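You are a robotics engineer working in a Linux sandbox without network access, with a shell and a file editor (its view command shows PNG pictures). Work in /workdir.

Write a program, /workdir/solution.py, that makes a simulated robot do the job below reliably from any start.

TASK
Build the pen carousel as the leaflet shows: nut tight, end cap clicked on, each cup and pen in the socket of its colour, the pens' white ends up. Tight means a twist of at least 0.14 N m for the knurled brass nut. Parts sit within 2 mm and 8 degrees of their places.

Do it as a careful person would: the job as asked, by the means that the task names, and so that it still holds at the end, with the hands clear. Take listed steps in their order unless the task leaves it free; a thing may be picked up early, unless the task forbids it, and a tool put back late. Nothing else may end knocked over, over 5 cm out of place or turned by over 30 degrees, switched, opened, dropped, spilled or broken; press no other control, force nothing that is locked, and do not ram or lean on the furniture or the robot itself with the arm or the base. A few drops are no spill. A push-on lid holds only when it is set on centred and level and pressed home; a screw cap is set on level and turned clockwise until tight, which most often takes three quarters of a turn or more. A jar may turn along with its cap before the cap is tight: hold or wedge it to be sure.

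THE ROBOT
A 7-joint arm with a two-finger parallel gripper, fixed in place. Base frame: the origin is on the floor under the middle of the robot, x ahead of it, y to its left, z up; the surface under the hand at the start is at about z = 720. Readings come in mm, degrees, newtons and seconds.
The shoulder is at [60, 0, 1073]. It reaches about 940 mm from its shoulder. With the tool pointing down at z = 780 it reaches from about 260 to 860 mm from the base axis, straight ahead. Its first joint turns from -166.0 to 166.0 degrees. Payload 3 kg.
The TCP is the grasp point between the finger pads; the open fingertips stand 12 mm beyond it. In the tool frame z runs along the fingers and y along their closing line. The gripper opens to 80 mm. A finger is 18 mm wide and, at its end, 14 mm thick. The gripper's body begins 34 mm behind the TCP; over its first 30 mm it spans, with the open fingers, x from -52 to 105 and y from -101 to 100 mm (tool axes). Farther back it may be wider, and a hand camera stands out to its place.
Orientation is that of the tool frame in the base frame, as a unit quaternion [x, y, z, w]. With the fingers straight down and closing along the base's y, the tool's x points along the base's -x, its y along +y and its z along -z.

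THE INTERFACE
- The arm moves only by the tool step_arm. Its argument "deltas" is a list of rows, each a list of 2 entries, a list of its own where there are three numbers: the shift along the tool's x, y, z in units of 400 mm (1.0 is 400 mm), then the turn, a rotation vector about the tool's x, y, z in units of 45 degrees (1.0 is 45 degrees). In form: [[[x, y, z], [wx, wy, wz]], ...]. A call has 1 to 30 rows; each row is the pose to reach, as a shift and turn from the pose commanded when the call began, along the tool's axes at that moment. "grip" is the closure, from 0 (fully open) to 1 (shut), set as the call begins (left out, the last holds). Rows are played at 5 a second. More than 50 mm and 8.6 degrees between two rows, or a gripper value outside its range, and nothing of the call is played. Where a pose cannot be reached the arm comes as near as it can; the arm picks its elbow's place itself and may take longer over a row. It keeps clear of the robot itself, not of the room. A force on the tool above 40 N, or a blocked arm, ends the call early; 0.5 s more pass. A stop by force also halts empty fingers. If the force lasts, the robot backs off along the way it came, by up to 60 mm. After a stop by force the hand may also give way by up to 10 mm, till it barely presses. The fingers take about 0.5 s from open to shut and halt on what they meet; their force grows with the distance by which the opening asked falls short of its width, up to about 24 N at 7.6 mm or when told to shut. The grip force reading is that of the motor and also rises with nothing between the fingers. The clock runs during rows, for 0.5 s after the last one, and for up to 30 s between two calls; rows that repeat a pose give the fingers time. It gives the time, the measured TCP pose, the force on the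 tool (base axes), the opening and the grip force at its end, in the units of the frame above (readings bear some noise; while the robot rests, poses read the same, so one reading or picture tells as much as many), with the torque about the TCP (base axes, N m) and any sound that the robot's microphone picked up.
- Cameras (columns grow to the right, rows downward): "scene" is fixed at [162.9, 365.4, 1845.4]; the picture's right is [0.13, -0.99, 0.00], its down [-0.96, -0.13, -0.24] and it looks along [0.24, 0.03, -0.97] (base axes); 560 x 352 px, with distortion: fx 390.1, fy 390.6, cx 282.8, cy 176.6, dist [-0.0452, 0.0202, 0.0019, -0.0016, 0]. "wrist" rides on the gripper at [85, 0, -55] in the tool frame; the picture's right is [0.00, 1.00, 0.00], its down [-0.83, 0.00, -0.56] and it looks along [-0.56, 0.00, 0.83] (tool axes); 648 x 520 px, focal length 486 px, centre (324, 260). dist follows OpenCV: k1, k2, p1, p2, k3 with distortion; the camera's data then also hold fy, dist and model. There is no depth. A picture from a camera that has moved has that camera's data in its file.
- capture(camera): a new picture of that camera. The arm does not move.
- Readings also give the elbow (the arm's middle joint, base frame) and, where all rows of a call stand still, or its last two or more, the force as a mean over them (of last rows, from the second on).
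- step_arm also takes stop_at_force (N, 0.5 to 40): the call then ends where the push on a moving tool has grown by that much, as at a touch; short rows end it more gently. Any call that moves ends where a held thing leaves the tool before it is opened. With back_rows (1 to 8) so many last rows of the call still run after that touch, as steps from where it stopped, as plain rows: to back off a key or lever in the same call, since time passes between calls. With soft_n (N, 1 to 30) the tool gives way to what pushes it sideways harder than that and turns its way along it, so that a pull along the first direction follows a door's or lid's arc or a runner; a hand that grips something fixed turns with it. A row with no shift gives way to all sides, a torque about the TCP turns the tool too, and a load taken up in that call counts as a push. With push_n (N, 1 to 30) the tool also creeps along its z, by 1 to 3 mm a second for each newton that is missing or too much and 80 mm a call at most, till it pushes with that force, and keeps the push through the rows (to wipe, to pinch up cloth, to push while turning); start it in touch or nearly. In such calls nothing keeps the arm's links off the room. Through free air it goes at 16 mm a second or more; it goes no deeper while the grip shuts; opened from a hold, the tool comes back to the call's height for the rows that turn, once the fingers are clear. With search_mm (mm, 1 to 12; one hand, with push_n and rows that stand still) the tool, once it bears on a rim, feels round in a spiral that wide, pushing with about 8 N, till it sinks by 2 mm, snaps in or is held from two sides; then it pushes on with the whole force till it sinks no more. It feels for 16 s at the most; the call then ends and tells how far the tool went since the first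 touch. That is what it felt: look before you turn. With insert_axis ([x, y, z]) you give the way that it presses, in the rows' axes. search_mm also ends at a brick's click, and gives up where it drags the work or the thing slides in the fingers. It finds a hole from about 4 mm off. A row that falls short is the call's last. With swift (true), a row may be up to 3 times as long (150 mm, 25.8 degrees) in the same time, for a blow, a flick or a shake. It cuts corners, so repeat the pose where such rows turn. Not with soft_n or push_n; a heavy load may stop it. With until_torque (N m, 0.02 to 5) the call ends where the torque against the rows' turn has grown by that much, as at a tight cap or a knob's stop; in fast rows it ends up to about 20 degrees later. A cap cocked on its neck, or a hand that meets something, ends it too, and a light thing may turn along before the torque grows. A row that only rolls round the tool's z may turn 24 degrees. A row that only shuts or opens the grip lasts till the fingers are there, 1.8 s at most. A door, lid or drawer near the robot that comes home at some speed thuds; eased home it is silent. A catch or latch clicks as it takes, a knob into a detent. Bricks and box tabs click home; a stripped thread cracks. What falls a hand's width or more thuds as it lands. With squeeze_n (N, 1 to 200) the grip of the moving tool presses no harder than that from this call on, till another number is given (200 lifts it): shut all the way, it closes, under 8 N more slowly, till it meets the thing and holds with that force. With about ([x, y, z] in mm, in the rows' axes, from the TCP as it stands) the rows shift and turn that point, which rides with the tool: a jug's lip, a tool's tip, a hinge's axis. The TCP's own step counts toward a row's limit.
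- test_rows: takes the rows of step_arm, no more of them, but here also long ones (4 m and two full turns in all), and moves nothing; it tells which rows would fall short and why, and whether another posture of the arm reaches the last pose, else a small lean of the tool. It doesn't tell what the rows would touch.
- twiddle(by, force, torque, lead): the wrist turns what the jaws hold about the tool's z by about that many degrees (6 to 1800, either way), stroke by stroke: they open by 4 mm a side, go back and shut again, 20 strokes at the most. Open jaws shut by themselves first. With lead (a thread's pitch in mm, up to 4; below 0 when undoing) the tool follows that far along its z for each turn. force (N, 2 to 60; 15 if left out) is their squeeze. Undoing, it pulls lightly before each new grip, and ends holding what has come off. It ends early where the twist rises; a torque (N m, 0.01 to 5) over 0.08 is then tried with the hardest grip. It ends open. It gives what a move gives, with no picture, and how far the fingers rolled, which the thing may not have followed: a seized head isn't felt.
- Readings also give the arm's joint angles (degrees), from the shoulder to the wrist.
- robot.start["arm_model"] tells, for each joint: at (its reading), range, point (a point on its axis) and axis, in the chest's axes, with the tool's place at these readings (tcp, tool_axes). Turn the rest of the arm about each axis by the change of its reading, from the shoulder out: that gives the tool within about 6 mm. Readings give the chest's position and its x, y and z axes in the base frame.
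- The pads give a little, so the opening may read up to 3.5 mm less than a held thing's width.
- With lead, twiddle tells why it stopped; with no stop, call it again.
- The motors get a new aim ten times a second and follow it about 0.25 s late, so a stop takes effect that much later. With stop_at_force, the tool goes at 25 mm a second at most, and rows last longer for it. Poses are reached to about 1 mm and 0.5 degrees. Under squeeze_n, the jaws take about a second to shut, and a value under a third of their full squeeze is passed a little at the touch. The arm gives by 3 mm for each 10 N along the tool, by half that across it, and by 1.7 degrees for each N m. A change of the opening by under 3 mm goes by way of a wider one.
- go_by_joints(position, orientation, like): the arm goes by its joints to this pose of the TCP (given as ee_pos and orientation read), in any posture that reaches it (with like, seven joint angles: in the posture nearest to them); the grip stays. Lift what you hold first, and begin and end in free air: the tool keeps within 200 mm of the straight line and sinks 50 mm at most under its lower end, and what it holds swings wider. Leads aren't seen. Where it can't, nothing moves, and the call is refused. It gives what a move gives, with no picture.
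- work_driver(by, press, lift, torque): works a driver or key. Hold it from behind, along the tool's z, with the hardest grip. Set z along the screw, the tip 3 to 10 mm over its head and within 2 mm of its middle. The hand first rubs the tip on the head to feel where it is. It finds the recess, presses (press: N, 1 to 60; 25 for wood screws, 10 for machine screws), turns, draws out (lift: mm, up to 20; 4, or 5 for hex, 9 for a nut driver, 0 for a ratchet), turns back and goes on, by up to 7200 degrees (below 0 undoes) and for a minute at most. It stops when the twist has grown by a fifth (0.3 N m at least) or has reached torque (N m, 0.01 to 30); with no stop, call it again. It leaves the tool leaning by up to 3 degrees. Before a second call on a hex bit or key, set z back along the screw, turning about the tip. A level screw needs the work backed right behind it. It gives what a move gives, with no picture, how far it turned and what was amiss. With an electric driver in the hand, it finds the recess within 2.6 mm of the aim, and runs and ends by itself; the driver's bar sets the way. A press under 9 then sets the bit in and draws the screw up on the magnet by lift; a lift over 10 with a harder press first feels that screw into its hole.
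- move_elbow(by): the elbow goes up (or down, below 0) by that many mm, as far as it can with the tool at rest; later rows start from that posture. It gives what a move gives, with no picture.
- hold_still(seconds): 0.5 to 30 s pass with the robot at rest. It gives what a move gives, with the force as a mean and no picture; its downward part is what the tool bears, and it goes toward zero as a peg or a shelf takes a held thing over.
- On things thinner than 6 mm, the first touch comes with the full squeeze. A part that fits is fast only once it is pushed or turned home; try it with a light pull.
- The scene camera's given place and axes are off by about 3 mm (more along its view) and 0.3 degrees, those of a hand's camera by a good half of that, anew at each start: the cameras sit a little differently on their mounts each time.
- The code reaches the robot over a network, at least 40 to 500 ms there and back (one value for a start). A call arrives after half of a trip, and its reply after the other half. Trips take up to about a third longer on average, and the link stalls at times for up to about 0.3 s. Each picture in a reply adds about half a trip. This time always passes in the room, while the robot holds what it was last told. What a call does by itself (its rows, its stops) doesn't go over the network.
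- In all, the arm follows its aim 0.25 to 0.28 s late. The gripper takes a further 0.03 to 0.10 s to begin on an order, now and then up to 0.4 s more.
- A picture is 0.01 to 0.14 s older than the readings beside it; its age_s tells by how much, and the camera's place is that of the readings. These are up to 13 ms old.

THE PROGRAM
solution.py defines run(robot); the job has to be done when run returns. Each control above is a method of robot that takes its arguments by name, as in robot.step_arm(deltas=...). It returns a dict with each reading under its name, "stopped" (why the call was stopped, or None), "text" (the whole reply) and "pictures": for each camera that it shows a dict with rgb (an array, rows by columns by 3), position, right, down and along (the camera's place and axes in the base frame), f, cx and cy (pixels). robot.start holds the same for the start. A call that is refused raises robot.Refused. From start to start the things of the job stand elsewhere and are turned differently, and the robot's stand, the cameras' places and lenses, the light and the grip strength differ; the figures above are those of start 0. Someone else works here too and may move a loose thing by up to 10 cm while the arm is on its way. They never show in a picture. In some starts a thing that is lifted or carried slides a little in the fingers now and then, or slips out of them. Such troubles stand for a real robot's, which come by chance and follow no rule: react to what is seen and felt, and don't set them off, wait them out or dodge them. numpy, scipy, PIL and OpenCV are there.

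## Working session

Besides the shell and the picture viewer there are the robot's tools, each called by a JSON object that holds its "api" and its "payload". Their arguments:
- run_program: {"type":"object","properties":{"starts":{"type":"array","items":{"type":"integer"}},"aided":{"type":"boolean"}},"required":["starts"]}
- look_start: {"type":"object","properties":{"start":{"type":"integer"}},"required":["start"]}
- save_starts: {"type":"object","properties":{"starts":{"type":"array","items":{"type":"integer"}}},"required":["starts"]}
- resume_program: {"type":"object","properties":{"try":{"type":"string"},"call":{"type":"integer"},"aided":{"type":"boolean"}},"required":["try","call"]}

Start 0 reads:
clock: 0.0
ee_pos: [176.6, 516.9, 1054.1]
orientation: [0.0, 1.0, 0.0, 0.0]
ft_force: [0.4, -0.2, -0.2]
ft_torque: [-0.01, -0.03, -0.01]
gripper_width: 79.8
gripper_force: 0.1
joint angles: [76.6, -2.0, 0.7, 123.5, 0.0, 58.5, 77.3]
elbow: [76.5, 69.0, 1392.5]
chest position: [0.2, 0.1, 1072.9]
chest axes: [[1.0, 0.0, 0.0], [0.0, 1.0, 0.0], [0.0, 0.0, 1.0]]
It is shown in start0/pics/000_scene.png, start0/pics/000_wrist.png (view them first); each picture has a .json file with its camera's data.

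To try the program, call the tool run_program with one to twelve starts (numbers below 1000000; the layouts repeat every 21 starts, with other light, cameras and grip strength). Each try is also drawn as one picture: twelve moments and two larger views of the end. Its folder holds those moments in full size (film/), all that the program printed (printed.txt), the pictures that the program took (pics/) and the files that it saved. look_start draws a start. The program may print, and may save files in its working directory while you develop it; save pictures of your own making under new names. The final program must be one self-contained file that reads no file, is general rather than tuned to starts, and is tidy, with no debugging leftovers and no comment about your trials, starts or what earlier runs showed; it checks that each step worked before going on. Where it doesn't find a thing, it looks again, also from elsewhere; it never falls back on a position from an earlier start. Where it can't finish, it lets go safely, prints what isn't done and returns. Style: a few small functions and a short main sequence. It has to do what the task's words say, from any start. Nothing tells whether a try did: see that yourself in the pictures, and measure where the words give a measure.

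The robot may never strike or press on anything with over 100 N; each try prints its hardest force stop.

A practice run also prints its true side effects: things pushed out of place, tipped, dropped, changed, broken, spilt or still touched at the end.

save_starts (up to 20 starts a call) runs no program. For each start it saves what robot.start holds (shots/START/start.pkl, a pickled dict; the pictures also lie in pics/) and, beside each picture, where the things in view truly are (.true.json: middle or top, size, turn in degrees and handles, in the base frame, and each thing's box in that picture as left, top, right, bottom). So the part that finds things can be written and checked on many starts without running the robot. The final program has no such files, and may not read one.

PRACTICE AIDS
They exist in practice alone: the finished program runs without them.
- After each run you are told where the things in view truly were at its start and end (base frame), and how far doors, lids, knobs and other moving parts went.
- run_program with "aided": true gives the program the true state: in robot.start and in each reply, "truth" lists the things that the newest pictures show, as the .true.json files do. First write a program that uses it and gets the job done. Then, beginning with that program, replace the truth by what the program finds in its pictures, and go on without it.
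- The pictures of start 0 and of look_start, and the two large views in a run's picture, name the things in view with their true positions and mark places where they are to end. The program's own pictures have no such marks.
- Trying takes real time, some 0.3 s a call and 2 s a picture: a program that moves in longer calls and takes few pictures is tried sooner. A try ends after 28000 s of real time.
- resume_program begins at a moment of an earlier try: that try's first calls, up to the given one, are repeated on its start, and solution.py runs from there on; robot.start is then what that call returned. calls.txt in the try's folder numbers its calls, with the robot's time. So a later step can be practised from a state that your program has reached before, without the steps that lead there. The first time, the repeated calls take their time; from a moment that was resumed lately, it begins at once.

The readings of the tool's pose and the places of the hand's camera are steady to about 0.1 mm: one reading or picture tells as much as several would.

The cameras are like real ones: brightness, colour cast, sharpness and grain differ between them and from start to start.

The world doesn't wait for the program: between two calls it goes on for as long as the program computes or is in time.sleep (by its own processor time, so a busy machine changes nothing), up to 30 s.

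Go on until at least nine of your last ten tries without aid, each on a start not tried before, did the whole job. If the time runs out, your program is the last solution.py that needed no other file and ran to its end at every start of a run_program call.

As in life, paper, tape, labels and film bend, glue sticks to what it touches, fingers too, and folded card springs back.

```bash
cd /workdir; ls -laR . | head -50; cat start0/pics/*.json
```

```text
.:
total 16
drwxr-xr-x  4 agent agent 4096 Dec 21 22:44 .
drwxr-xr-x 22 root  root  4096 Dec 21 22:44 ..
drwxr-xr-x  2 agent agent 4096 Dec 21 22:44 pics
drwxr-xr-x  3 agent agent 4096 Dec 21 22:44 start0

./pics:
total 8
drwxr-xr-x 2 agent agent 4096 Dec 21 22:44 .
drwxr-xr-x 4 agent agent 4096 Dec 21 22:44 ..

./start0:
total 12
drwxr-xr-x 3 agent agent 4096 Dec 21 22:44 .
drwxr-xr-x 4 agent agent 4096 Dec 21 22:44 ..
drwxr-xr-x 2 agent agent 4096 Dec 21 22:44 pics

./start0/pics:
total 760
drwxr-xr-x 2 agent agent   4096 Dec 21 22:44 .
drwxr-xr-x 3 agent agent   4096 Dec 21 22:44 ..
-rw-r--r-- 1 agent agent    275 Jan  1  1970 000_scene.json
-rw-r--r-- 1 agent agent 299428 Jan  1  1970 000_scene.png
-rw-r--r-- 1 agent agent    192 Jan  1  1970 000_wrist.json
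-rw-r--r-- 1 agent agent 458442 Jan  1  1970 000_wrist.png
{"position": [162.9, 365.4, 1845.4], "right": [0.1334, -0.9911, 0.0], "down": [-0.9624, -0.1295, -0.2388], "along": [0.2366, 0.0318, -0.9711], "f": 390.1, "cx": 282.8, "cy": 176.6, "fy": 390.6, "dist": [-0.0452, 0.0202, 0.0019, -0.0016, 0], "model": "radial", "age_s": 0.037}{"position": [92.1, 517.2, 1108.7], "right": [0.0009, 1.0, -0.001], "down": [0.8266, -0.0002, 0.5627], "along": [0.5627, -0.0013, -0.8266], "f": 485.8, "cx": 324.0, "cy": 260.0, "age_s": 0.05}
```

View /workdir/start0/pics/000_scene.png

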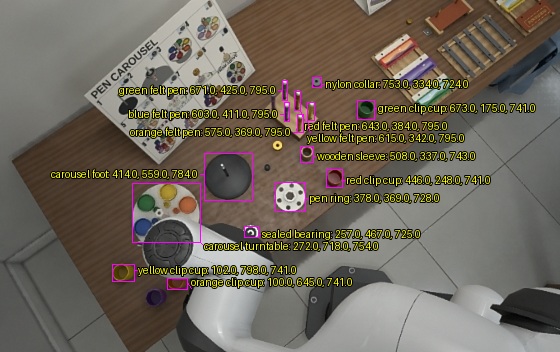

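View /workdir/start0/pics/000_wrist.png

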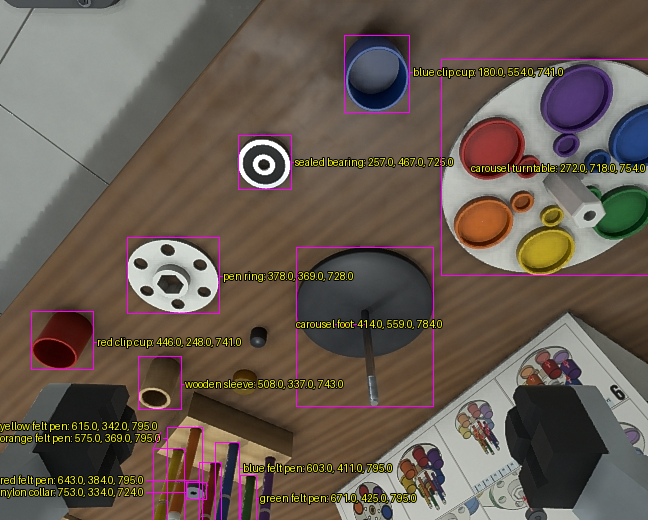

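{"api": "save_starts", "payload": {"starts": [0,1,2,3,4,5,6,7,8,9,10,11,12,13,14,15,16,17,18,19]}}

```text
shots/0: start.pkl, pics/000_scene.true.json, pics/000_wrist.true.json
shots/1: start.pkl, pics/000_scene.true.json, pics/000_wrist.true.json
shots/2: start.pkl, pics/000_scene.true.json, pics/000_wrist.true.json
shots/3: start.pkl, pics/000_scene.true.json, pics/000_wrist.true.json
shots/4: start.pkl, pics/000_scene.true.json, pics/000_wrist.true.json
shots/5: start.pkl, pics/000_scene.true.json, pics/000_wrist.true.json
shots/6: start.pkl, pics/000_scene.true.json, pics/000_wrist.true.json
shots/7: start.pkl, pics/000_scene.true.json, pics/000_wrist.true.json
shots/8: start.pkl, pics/000_scene.true.json, pics/000_wrist.true.json
shots/9: start.pkl, pics/000_scene.true.json, pics/000_wrist.true.json
shots/10: start.pkl, pics/000_scene.true.json, pics/000_wrist.true.json
shots/11: start.pkl, pics/000_scene.true.json, pics/000_wrist.true.json
shots/12: start.pkl, pics/000_scene.true.json, pics/000_wrist.true.json
shots/13: start.pkl, pics/000_scene.true.json, pics/000_wrist.true.json
shots/14: start.pkl, pics/000_scene.true.json, pics/000_wrist.true.json
shots/15: start.pkl, pics/000_scene.true.json, pics/000_wrist.true.json
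shots/16: start.pkl, pics/000_scene.true.json, pics/000_wrist.true.json
shots/17: start.pkl, pics/000_scene.true.json, pics/000_wrist.true.json
shots/18: start.pkl, pics/000_scene.true.json, pics/000_wrist.true.json
shots/19: start.pkl, pics/000_scene.true.json, pics/000_wrist.true.json
```

```bash
cd /workdir; nproc; free -g; python3 -c "
import sys,numpy,scipy,cv2,PIL;print(sys.version,numpy.__version__,scipy.__version__,cv2.__version__,PIL.__version__)"; pip list 2>/dev/null
```

```text
2
               total        used        free      shared  buff/cache   available
Mem:               3           0           3           0           0           3
Swap:              0           0           0
3.13.15 (main, Aug  5 2026, 12:25:43) [GCC 15.3.0] 2.3.5 1.16.1 4.12.0 12.3.0
```

```bash
cd /workdir; ls -la shots/0 shots/0/pics; cat shots/0/pics/*.true.json; python3 -c "
import pickle
d=pickle.load(open('shots/0/start.pkl','rb'))
for k,v in d.items():
    if k=='pictures':
        for c,p in v.items(): print(c,{a:(b if a!='rgb' else b.shape) for a,b in p.items()})
    else: print(k,v)
"
```

```text
shots/0:
total 1580
drwxr-xr-x  3 agent agent    4096 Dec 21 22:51 .
drwxr-xr-x 22 agent agent    4096 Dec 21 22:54 ..
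drwxr-xr-x  2 agent agent    4096 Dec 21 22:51 pics
-rw-r--r--  1 agent agent 1605047 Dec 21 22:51 start.pkl

shots/0/pics:
total 752
drwxr-xr-x 2 agent agent   4096 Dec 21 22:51 .
drwxr-xr-x 3 agent agent   4096 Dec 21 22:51 ..
-rw-r--r-- 1 agent agent    275 Jan  1  1970 000_scene.json
-rw-r--r-- 1 agent agent 282221 Jan  1  1970 000_scene.png
-rw-r--r-- 1 agent agent   2764 Jan  1  1970 000_scene.true.json
-rw-r--r-- 1 agent agent    192 Jan  1  1970 000_wrist.json
-rw-r--r-- 1 agent agent 459324 Jan  1  1970 000_wrist.png
-rw-r--r-- 1 agent agent   2706 Jan  1  1970 000_wrist.true.json
{"time_s": 0.0, "things": [{"name": "carousel foot", "centre": [414.0, 559.0, 784.0], "size": [140.0, 140.0, 128.0], "yaw": -44.0, "tilt": 0, "foot_top_z": [720.0, 848.0], "box": [204, 153, 252, 200]}, {"name": "sealed bearing", "centre": [257.0, 467.0, 725.0], "size": [44.0, 44.0, 10.0], "yaw": 38.0, "tilt": 0, "foot_top_z": [720.0, 730.0], "box": [244, 226, 258, 237]}, {"name": "carousel turntable", "centre": [272.0, 718.0, 754.0], "size": [197.0, 197.0, 68.0], "yaw": -25.0, "tilt": 0, "foot_top_z": [720.0, 788.0], "box": [132, 183, 200, 242]}, {"name": "wooden sleeve", "centre": [508.0, 337.0, 743.0], "size": [34.0, 34.0, 46.0], "yaw": 123.0, "tilt": 0, "foot_top_z": [720.0, 766.0], "box": [300, 146, 313, 162]}, {"name": "pen ring", "centre": [378.0, 369.0, 728.0], "size": [88.0, 87.0, 16.0], "yaw": -91.0, "tilt": 0, "foot_top_z": [720.0, 736.0], "box": [275, 182, 305, 211]}, {"name": "nylon collar", "centre": [753.0, 334.0, 724.0], "size": [30.0, 30.0, 9.0], "yaw": -29.0, "tilt": 0, "foot_top_z": [720.0, 729.0], "box": [312, 77, 321, 87]}, {"name": "red clip cup", "centre": [446.0, 248.0, 741.0], "size": [44.0, 44.0, 42.0], "yaw": -127.0, "tilt": 0, "foot_top_z": [720.0, 762.0], "box":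 [326, 169, 342, 187]}, {"name": "red felt pen", "centre": [643.0, 384.0, 795.0], "size": [12.0, 12.0, 135.0], "yaw": -34.0, "tilt": 0, "foot_top_z": [728.0, 863.0], "box": [294, 91, 300, 110]}, {"name": "orange clip cup", "centre": [100.0, 645.0, 741.0], "size": [44.0, 44.0, 42.0], "yaw": 124.0, "tilt": 0, "foot_top_z": [720.0, 762.0], "box": [167, 278, 187, 289]}, {"name": "orange felt pen", "centre": [575.0, 369.0, 795.0], "size": [12.0, 12.0, 135.0], "yaw": -34.0, "tilt": 0, "foot_top_z": [728.0, 863.0], "box": [297, 114, 303, 132]}, {"name": "yellow clip cup", "centre": [102.0, 798.0, 741.0], "size": [44.0, 44.0, 42.0], "yaw": -165.0, "tilt": 0, "foot_top_z": [720.0, 762.0], "box": [112, 264, 134, 281]}, {"name": "yellow felt pen", "centre": [615.0, 342.0, 795.0], "size": [12.0, 12.0, 135.0], "yaw": -34.0, "tilt": 0, "foot_top_z": [728.0, 863.0], "box": [307, 102, 314, 120]}, {"name": "green clip cup", "centre": [673.0, 175.0, 741.0], "size": [44.0, 44.0, 42.0], "yaw": -146.0, "tilt": 0, "foot_top_z": [720.0, 762.0], "box": [357, 100, 374, 119]}, {"name": "green felt pen", "centre": [671.0, 425.0, 795.0], "size": [12.0, 12.0, 135.0], "yaw": -34.0, "tilt": 0, "foot_top_z": [728.0, 863.0], "box": [282, 80, 287, 100]}, {"name": "blue clip cup", "centre": [180.0, 554.0, 741.0], "size": [44.0, 44.0, 42.0], "yaw": 29.0, "tilt": 0, "foot_top_z": [720.0, 762.0]}, {"name": "blue felt pen", "centre": [603.0, 411.0, 795.0], "size": [12.0, 12.0, 135.0], "yaw": -34.0, "tilt": 0, "foot_top_z": [728.0, 863.0], "box": [284, 102, 289, 121]}]}{"time_s": 0.0, "things": [{"name": "carousel foot", "centre": [414.0, 559.0, 784.0], "size": [140.0, 140.0, 128.0], "yaw": -44.0, "tilt": 0, "foot_top_z": [720.0, 848.0], "box": [296, 247, 433, 406]}, {"name": "sealed bearing", "centre": [257.0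, 467.0, 725.0], "size": [44.0, 44.0, 10.0], "yaw": 38.0, "tilt": 0, "foot_top_z": [720.0, 730.0], "box": [238, 135, 291, 189]}, {"name": "carousel turntable", "centre": [272.0, 718.0, 754.0], "size": [197.0, 197.0, 68.0], "yaw": -25.0, "tilt": 0, "foot_top_z": [720.0, 788.0], "box": [441, 59, 648, 275]}, {"name": "wooden sleeve", "centre": [508.0, 337.0, 743.0], "size": [34.0, 34.0, 46.0], "yaw": 123.0, "tilt": 0, "foot_top_z": [720.0, 766.0], "box": [138, 356, 181, 409]}, {"name": "pen ring", "centre": [378.0, 369.0, 728.0], "size": [88.0, 87.0, 16.0], "yaw": -91.0, "tilt": 0, "foot_top_z": [720.0, 736.0], "box": [127, 237, 219, 313]}, {"name": "nylon collar", "centre": [753.0, 334.0, 724.0], "size": [30.0, 30.0, 9.0], "yaw": -29.0, "tilt": 0, "foot_top_z": [720.0, 729.0], "box": [186, 482, 206, 499]}, {"name": "red clip cup", "centre": [446.0, 248.0, 741.0], "size": [44.0, 44.0, 42.0], "yaw": -127.0, "tilt": 0, "foot_top_z": [720.0, 762.0], "box": [31, 311, 93, 369]}, {"name": "red felt pen", "centre": [643.0, 384.0, 795.0], "size": [12.0, 12.0, 135.0], "yaw": -34.0, "tilt": 0, "foot_top_z": [728.0, 863.0], "box": [199, 462, 221, 520]}, {"name": "orange clip cup", "centre": [100.0, 645.0, 741.0], "size": [44.0, 44.0, 42.0], "yaw": 124.0, "tilt": 0, "foot_top_z": [720.0, 762.0]}, {"name": "orange felt pen", "centre": [575.0, 369.0, 795.0], "size": [12.0, 12.0, 135.0], "yaw": -34.0, "tilt": 0, "foot_top_z": [728.0, 863.0], "box": [167, 427, 202, 520]}, {"name": "yellow clip cup", "centre": [102.0, 798.0, 741.0], "size": [44.0, 44.0, 42.0], "yaw": -165.0, "tilt": 0, "foot_top_z": [720.0, 762.0]}, {"name": "yellow felt pen", "centre": [615.0, 342.0, 795.0], "size": [12.0, 12.0, 135.0], "yaw": -34.0, "tilt": 0, "foot_top_z": [728.0, 863.0], "box": [153, 448, 184, 520]}, {"name":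 "green clip cup", "centre": [673.0, 175.0, 741.0], "size": [44.0, 44.0, 42.0], "yaw": -146.0, "tilt": 0, "foot_top_z": [720.0, 762.0]}, {"name": "green felt pen", "centre": [671.0, 425.0, 795.0], "size": [12.0, 12.0, 135.0], "yaw": -34.0, "tilt": 0, "foot_top_z": [728.0, 863.0], "box": [240, 475, 256, 520]}, {"name": "blue clip cup", "centre": [180.0, 554.0, 741.0], "size": [44.0, 44.0, 42.0], "yaw": 29.0, "tilt": 0, "foot_top_z": [720.0, 762.0], "box": [344, 35, 409, 112]}, {"name": "blue felt pen", "centre": [603.0, 411.0, 795.0], "size": [12.0, 12.0, 135.0], "yaw": -34.0, "tilt": 0, "foot_top_z": [728.0, 863.0], "box": [215, 442, 239, 520]}]}stopped None
text clock: 0.0
ee_pos: [176.6, 516.9, 1054.1]
orientation: [0.0, 1.0, 0.0, 0.0]
ft_force: [0.4, -0.2, -0.2]
ft_torque: [-0.01, -0.03, -0.01]
gripper_width: 79.8
gripper_force: 0.1
joint angles: [76.6, -2.0, 0.7, 123.5, 0.0, 58.5, 77.3]
elbow: [76.5, 69.0, 1392.5]
chest position: [0.2, 0.1, 1072.9]
chest axes: [[1.0, 0.0, 0.0], [0.0, 1.0, 0.0], [0.0, 0.0, 1.0]]
clock 0.0
ee_pos [176.6, 516.9, 1054.1]
orientation [0.0, 1.0, 0.0, 0.0]
ft_force [0.4, -0.2, -0.2]
ft_torque [-0.01, -0.03, -0.01]
gripper_width 79.8
gripper_force 0.1
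joint angles [76.6, -2.0, 0.7, 123.5, 0.0, 58.5, 77.3]
elbow [76.5, 69.0, 1392.5]
chest position [0.2, 0.1, 1072.9]
chest axes [[1.0, 0.0, 0.0], [0.0, 1.0, 0.0], [0.0, 0.0, 1.0]]
scene {'position': array([ 162.9,  365.4, 1845.4]), 'right': array([ 0.1334, -0.9911,  0.    ]), 'down': array([-0.9624, -0.1295, -0.2388]), 'along': array([ 0.2366,  0.0318, -0.9711]), 'f': 390.1, 'cx': 282.8, 'cy': 176.6, 'fy': 390.6, 'dist': array([-0.0452,  0.0202,  0.0019, -0.0016,  0.    ]), 'model': 'radial', 'age_s': 0.037, 'rgb': (352, 560, 3)}
wrist {'position': array([  92.1,  517.2, 1108.7]), 'right': array([ 9.e-04,  1.e+00, -1.e-03]), 'down': array([ 8.266e-01, -2.000e-04,  5.627e-01]), 'along': array([ 0.5627, -0.0013, -0.8266]), 'f': 485.8, 'cx': 324.0, 'cy': 260.0, 'age_s': 0.05, 'rgb': (520, 648, 3)}
arm_model {'at': [76.56, -2.02, 0.73, 123.54, 0.02, 58.49, 77.27], 'range': [[-164.0, 164.0], [-99.0, 99.0], [-164.0, 164.0], [6.0, 174.0], [-164.0, 164.0], [-33.0, 179.0], [-209.0, 119.0]], 'point': [[60.0, 0.0, 0.0], [60.0, 0.0, 0.0], [57.4, -10.8, 315.8], [75.6, 69.6, 318.7], [157.2, 431.0, 188.3], [157.2, 431.0, 188.3], [176.6, 516.8, 81.2]], 'axis': [[0.0, 0.0, 1.0], [-0.9726, 0.2325, 0.0], [-0.0082, -0.0342, 0.9994], [-0.9755, 0.2201, -0.0004], [0.1879, 0.8315, -0.5229], [-0.9754, 0.2204, -0.0001], [0.0, -0.0003, -1.0]], 'slides': [False, False, False, False, False, False, False], 'tcp': [176.6, 516.8, -18.8], 'tool_axes': [[-1.0, 0.0001, 0.0], [0.0001, 1.0, -0.0003], [0.0, -0.0003, -1.0]]}
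```

```bash
cd /workdir; mkdir -p v; python3 -c "
import cv2,numpy as np
for k in range(0,20,4):
    ims=[cv2.resize(cv2.imread(f'shots/{i}/pics/000_scene.png'),None,fx=1.7,fy=1.7,interpolation=cv2.INTER_CUBIC) for i in range(k,k+4)]
    print([i.shape for i in ims])
    cv2.imwrite(f'v/sc{k}.png',np.vstack([np.hstack(ims[:2]),np.hstack(ims[2:])]))
"
python3 - <<E
import json
for i in range(20):
    T={}
    for c in ['scene','wrist']:
        for t in json.load(open(f'/workdir/shots/{i}/pics/000_{c}.true.json'))['things']: T[t['name']]=t
    print(i,[(n.replace('carousel ','').replace(' clip','').replace(' felt',''),[int(x) for x in t['centre'][:2]],[int(x) for x in t['size']]) for n,t in T.items() if 'felt' not in n and 'clip' not in n], [n for n in T if 'clip' in n].__len__(), T['carousel foot']['foot_top_z'] if 'carousel foot' in T else None)
E
```

```text
[(598, 952, 3), (598, 952, 3), (598, 952, 3), (598, 952, 3)]
[(598, 952, 3), (598, 952, 3), (598, 952, 3), (598, 952, 3)]
[(598, 952, 3), (598, 952, 3), (598, 952, 3), (598, 952, 3)]
[(598, 952, 3), (598, 952, 3), (598, 952, 3), (598, 952, 3)]
[(598, 952, 3), (598, 952, 3), (598, 952, 3), (598, 952, 3)]
0 [('foot', [414, 559], [140, 140, 128]), ('sealed bearing', [257, 467], [44, 44, 10]), ('turntable', [272, 718], [197, 197, 68]), ('wooden sleeve', [508, 337], [34, 34, 46]), ('pen ring', [378, 369], [88, 87, 16]), ('nylon collar', [753, 334], [30, 30, 9])] 5 [720.0, 848.0]
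1 [('foot', [439, 506], [140, 140, 128]), ('sealed bearing', [385, 382], [44, 44, 10]), ('turntable', [244, 611], [197, 197, 68]), ('wooden sleeve', [435, 187], [34, 34, 46]), ('pen ring', [546, 415], [88, 87, 16]), ('nylon collar', [676, 255], [30, 30, 9])] 5 [720.0, 848.0]
2 [('foot', [554, 336], [140, 140, 128]), ('sealed bearing', [397, 272], [44, 44, 10]), ('turntable', [408, 491], [197, 197, 68]), ('wooden sleeve', [246, 424], [34, 34, 46]), ('pen ring', [468, 193], [88, 87, 16]), ('nylon collar', [872, 128], [30, 30, 9])] 5 [720.0, 848.0]
3 [('foot', [478, 512], [140, 140, 128]), ('sealed bearing', [424, 238], [44, 44, 10]), ('turntable', [286, 655], [197, 197, 68]), ('wooden sleeve', [587, 457], [34, 34, 46]), ('pen ring', [360, 360], [88, 87, 16]), ('nylon collar', [493, 191], [30, 30, 9])] 5 [720.0, 848.0]
4 [('foot', [575, 73], [140, 140, 128]), ('turntable', [588, 314], [197, 197, 68]), ('wooden sleeve', [425, 45], [34, 34, 46]), ('pen ring', [438, -102], [88, 87, 16]), ('nylon collar', [839, -141], [30, 30, 9])] 5 [720.0, 848.0]
5 [('foot', [560, 511], [140, 140, 128]), ('sealed bearing', [385, 481], [44, 44, 10]), ('turntable', [337, 710], [197, 197, 68]), ('wooden sleeve', [395, 377], [34, 34, 46]), ('pen ring', [777, 239], [88, 87, 16]), ('nylon collar', [627, 83], [30, 30, 9])] 5 [720.0, 848.0]
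6 [('foot', [391, 366], [140, 140, 128]), ('sealed bearing', [197, 367], [44, 44, 10]), ('turntable', [291, 570], [197, 197, 68]), ('wooden sleeve', [509, 459], [34, 34, 46]), ('pen ring', [471, 126], [88, 87, 16]), ('nylon collar', [495, 317], [30, 30, 9])] 5 [720.0, 848.0]
7 [('foot', [413, 392], [140, 140, 128]), ('sealed bearing', [21, 546], [44, 44, 10]), ('turntable', [250, 558], [197, 197, 68]), ('wooden sleeve', [367, 164], [34, 34, 46]), ('pen ring', [268, 307], [88, 87, 16]), ('nylon collar', [457, 111], [30, 30, 9])] 5 [720.0, 848.0]
8 [('foot', [519, 454], [140, 140, 128]), ('sealed bearing', [358, 411], [44, 44, 10]), ('turntable', [304, 672], [197, 197, 68]), ('wooden sleeve', [314, 345], [34, 34, 46]), ('pen ring', [422, 307], [88, 87, 16]), ('nylon collar', [575, 349], [30, 30, 9])] 5 [720.0, 848.0]
9 [('foot', [516, 258], [140, 140, 128]), ('sealed bearing', [371, 383], [44, 44, 10]), ('turntable', [561, 491], [197, 197, 68]), ('wooden sleeve', [392, 453], [34, 34, 46]), ('pen ring', [357, 167], [88, 87, 16]), ('nylon collar', [304, 20], [30, 30, 9])] 5 [720.0, 848.0]
10 [('foot', [493, 414], [140, 140, 128]), ('sealed bearing', [141, 499], [44, 44, 10]), ('turntable', [346, 566], [197, 197, 68]), ('wooden sleeve', [339, 322], [34, 34, 46]), ('pen ring', [452, 209], [88, 87, 16]), ('nylon collar', [605, 380], [30, 30, 9])] 5 [720.0, 848.0]
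11 [('foot', [523, 223], [140, 140, 128]), ('sealed bearing', [350, 182], [44, 44, 10]), ('turntable', [518, 451], [197, 197, 68]), ('wooden sleeve', [354, 75], [34, 34, 46]), ('pen ring', [425, -147], [88, 87, 16]), ('nylon collar', [535, 79], [30, 30, 9])] 5 [720.0, 848.0]
12 [('foot', [508, 383], [140, 140, 128]), ('sealed bearing', [424, 288], [44, 44, 10]), ('turntable', [367, 549], [197, 197, 68]), ('wooden sleeve', [147, 487], [34, 34, 46]), ('pen ring', [485, 177], [88, 87, 16]), ('nylon collar', [611, 437], [30, 30, 9])] 5 [720.0, 848.0]
13 [('foot', [508, 308], [140, 140, 128]), ('sealed bearing', [335, 259], [44, 44, 10]), ('turntable', [281, 485], [197, 197, 68]), ('wooden sleeve', [372, 341], [34, 34, 46]), ('pen ring', [450, 130], [88, 87, 16]), ('nylon collar', [609, 86], [30, 30, 9])] 5 [720.0, 848.0]
14 [('foot', [437, 480], [140, 140, 128]), ('sealed bearing', [195, 428], [44, 44, 10]), ('turntable', [289, 634], [197, 197, 68]), ('wooden sleeve', [484, 598], [34, 34, 46]), ('pen ring', [403, 267], [88, 87, 16]), ('nylon collar', [633, 486], [30, 30, 9])] 5 [720.0, 848.0]
15 [('foot', [512, 559], [140, 140, 128]), ('sealed bearing', [184, 499], [44, 44, 10]), ('turntable', [362, 713], [197, 197, 68]), ('wooden sleeve', [625, 515], [34, 34, 46]), ('pen ring', [484, 295], [88, 87, 16]), ('nylon collar', [380, 395], [30, 30, 9])] 5 [720.0, 848.0]
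16 [('foot', [444, 450], [140, 140, 128]), ('sealed bearing', [224, 345], [44, 44, 10]), ('turntable', [254, 633], [197, 197, 68]), ('wooden sleeve', [277, 415], [34, 34, 46]), ('pen ring', [462, 233], [88, 87, 16]), ('nylon collar', [580, 506], [30, 30, 9])] 5 [720.0, 848.0]
17 [('foot', [430, 564], [140, 140, 128]), ('sealed bearing', [279, 511], [44, 44, 10]), ('turntable', [326, 764], [197, 197, 68]), ('wooden sleeve', [333, 444], [34, 34, 46]), ('pen ring', [405, 382], [88, 87, 16]), ('nylon collar', [522, 490], [30, 30, 9])] 5 [720.0, 848.0]
18 [('foot', [592, 399], [140, 140, 128]), ('sealed bearing', [272, 419], [44, 44, 10]), ('turntable', [406, 568], [197, 197, 68]), ('wooden sleeve', [485, 325], [34, 34, 46]), ('pen ring', [529, 244], [88, 87, 16]), ('nylon collar', [625, 77], [30, 30, 9])] 5 [720.0, 848.0]
19 [('foot', [505, 428], [140, 140, 128]), ('sealed bearing', [284, 275], [44, 44, 10]), ('turntable', [335, 556], [197, 197, 68]), ('wooden sleeve', [632, 388], [34, 34, 46]), ('pen ring', [474, 189], [88, 87, 16]), ('nylon collar', [689, 426], [30, 30, 9])] 5 [720.0, 848.0]
```

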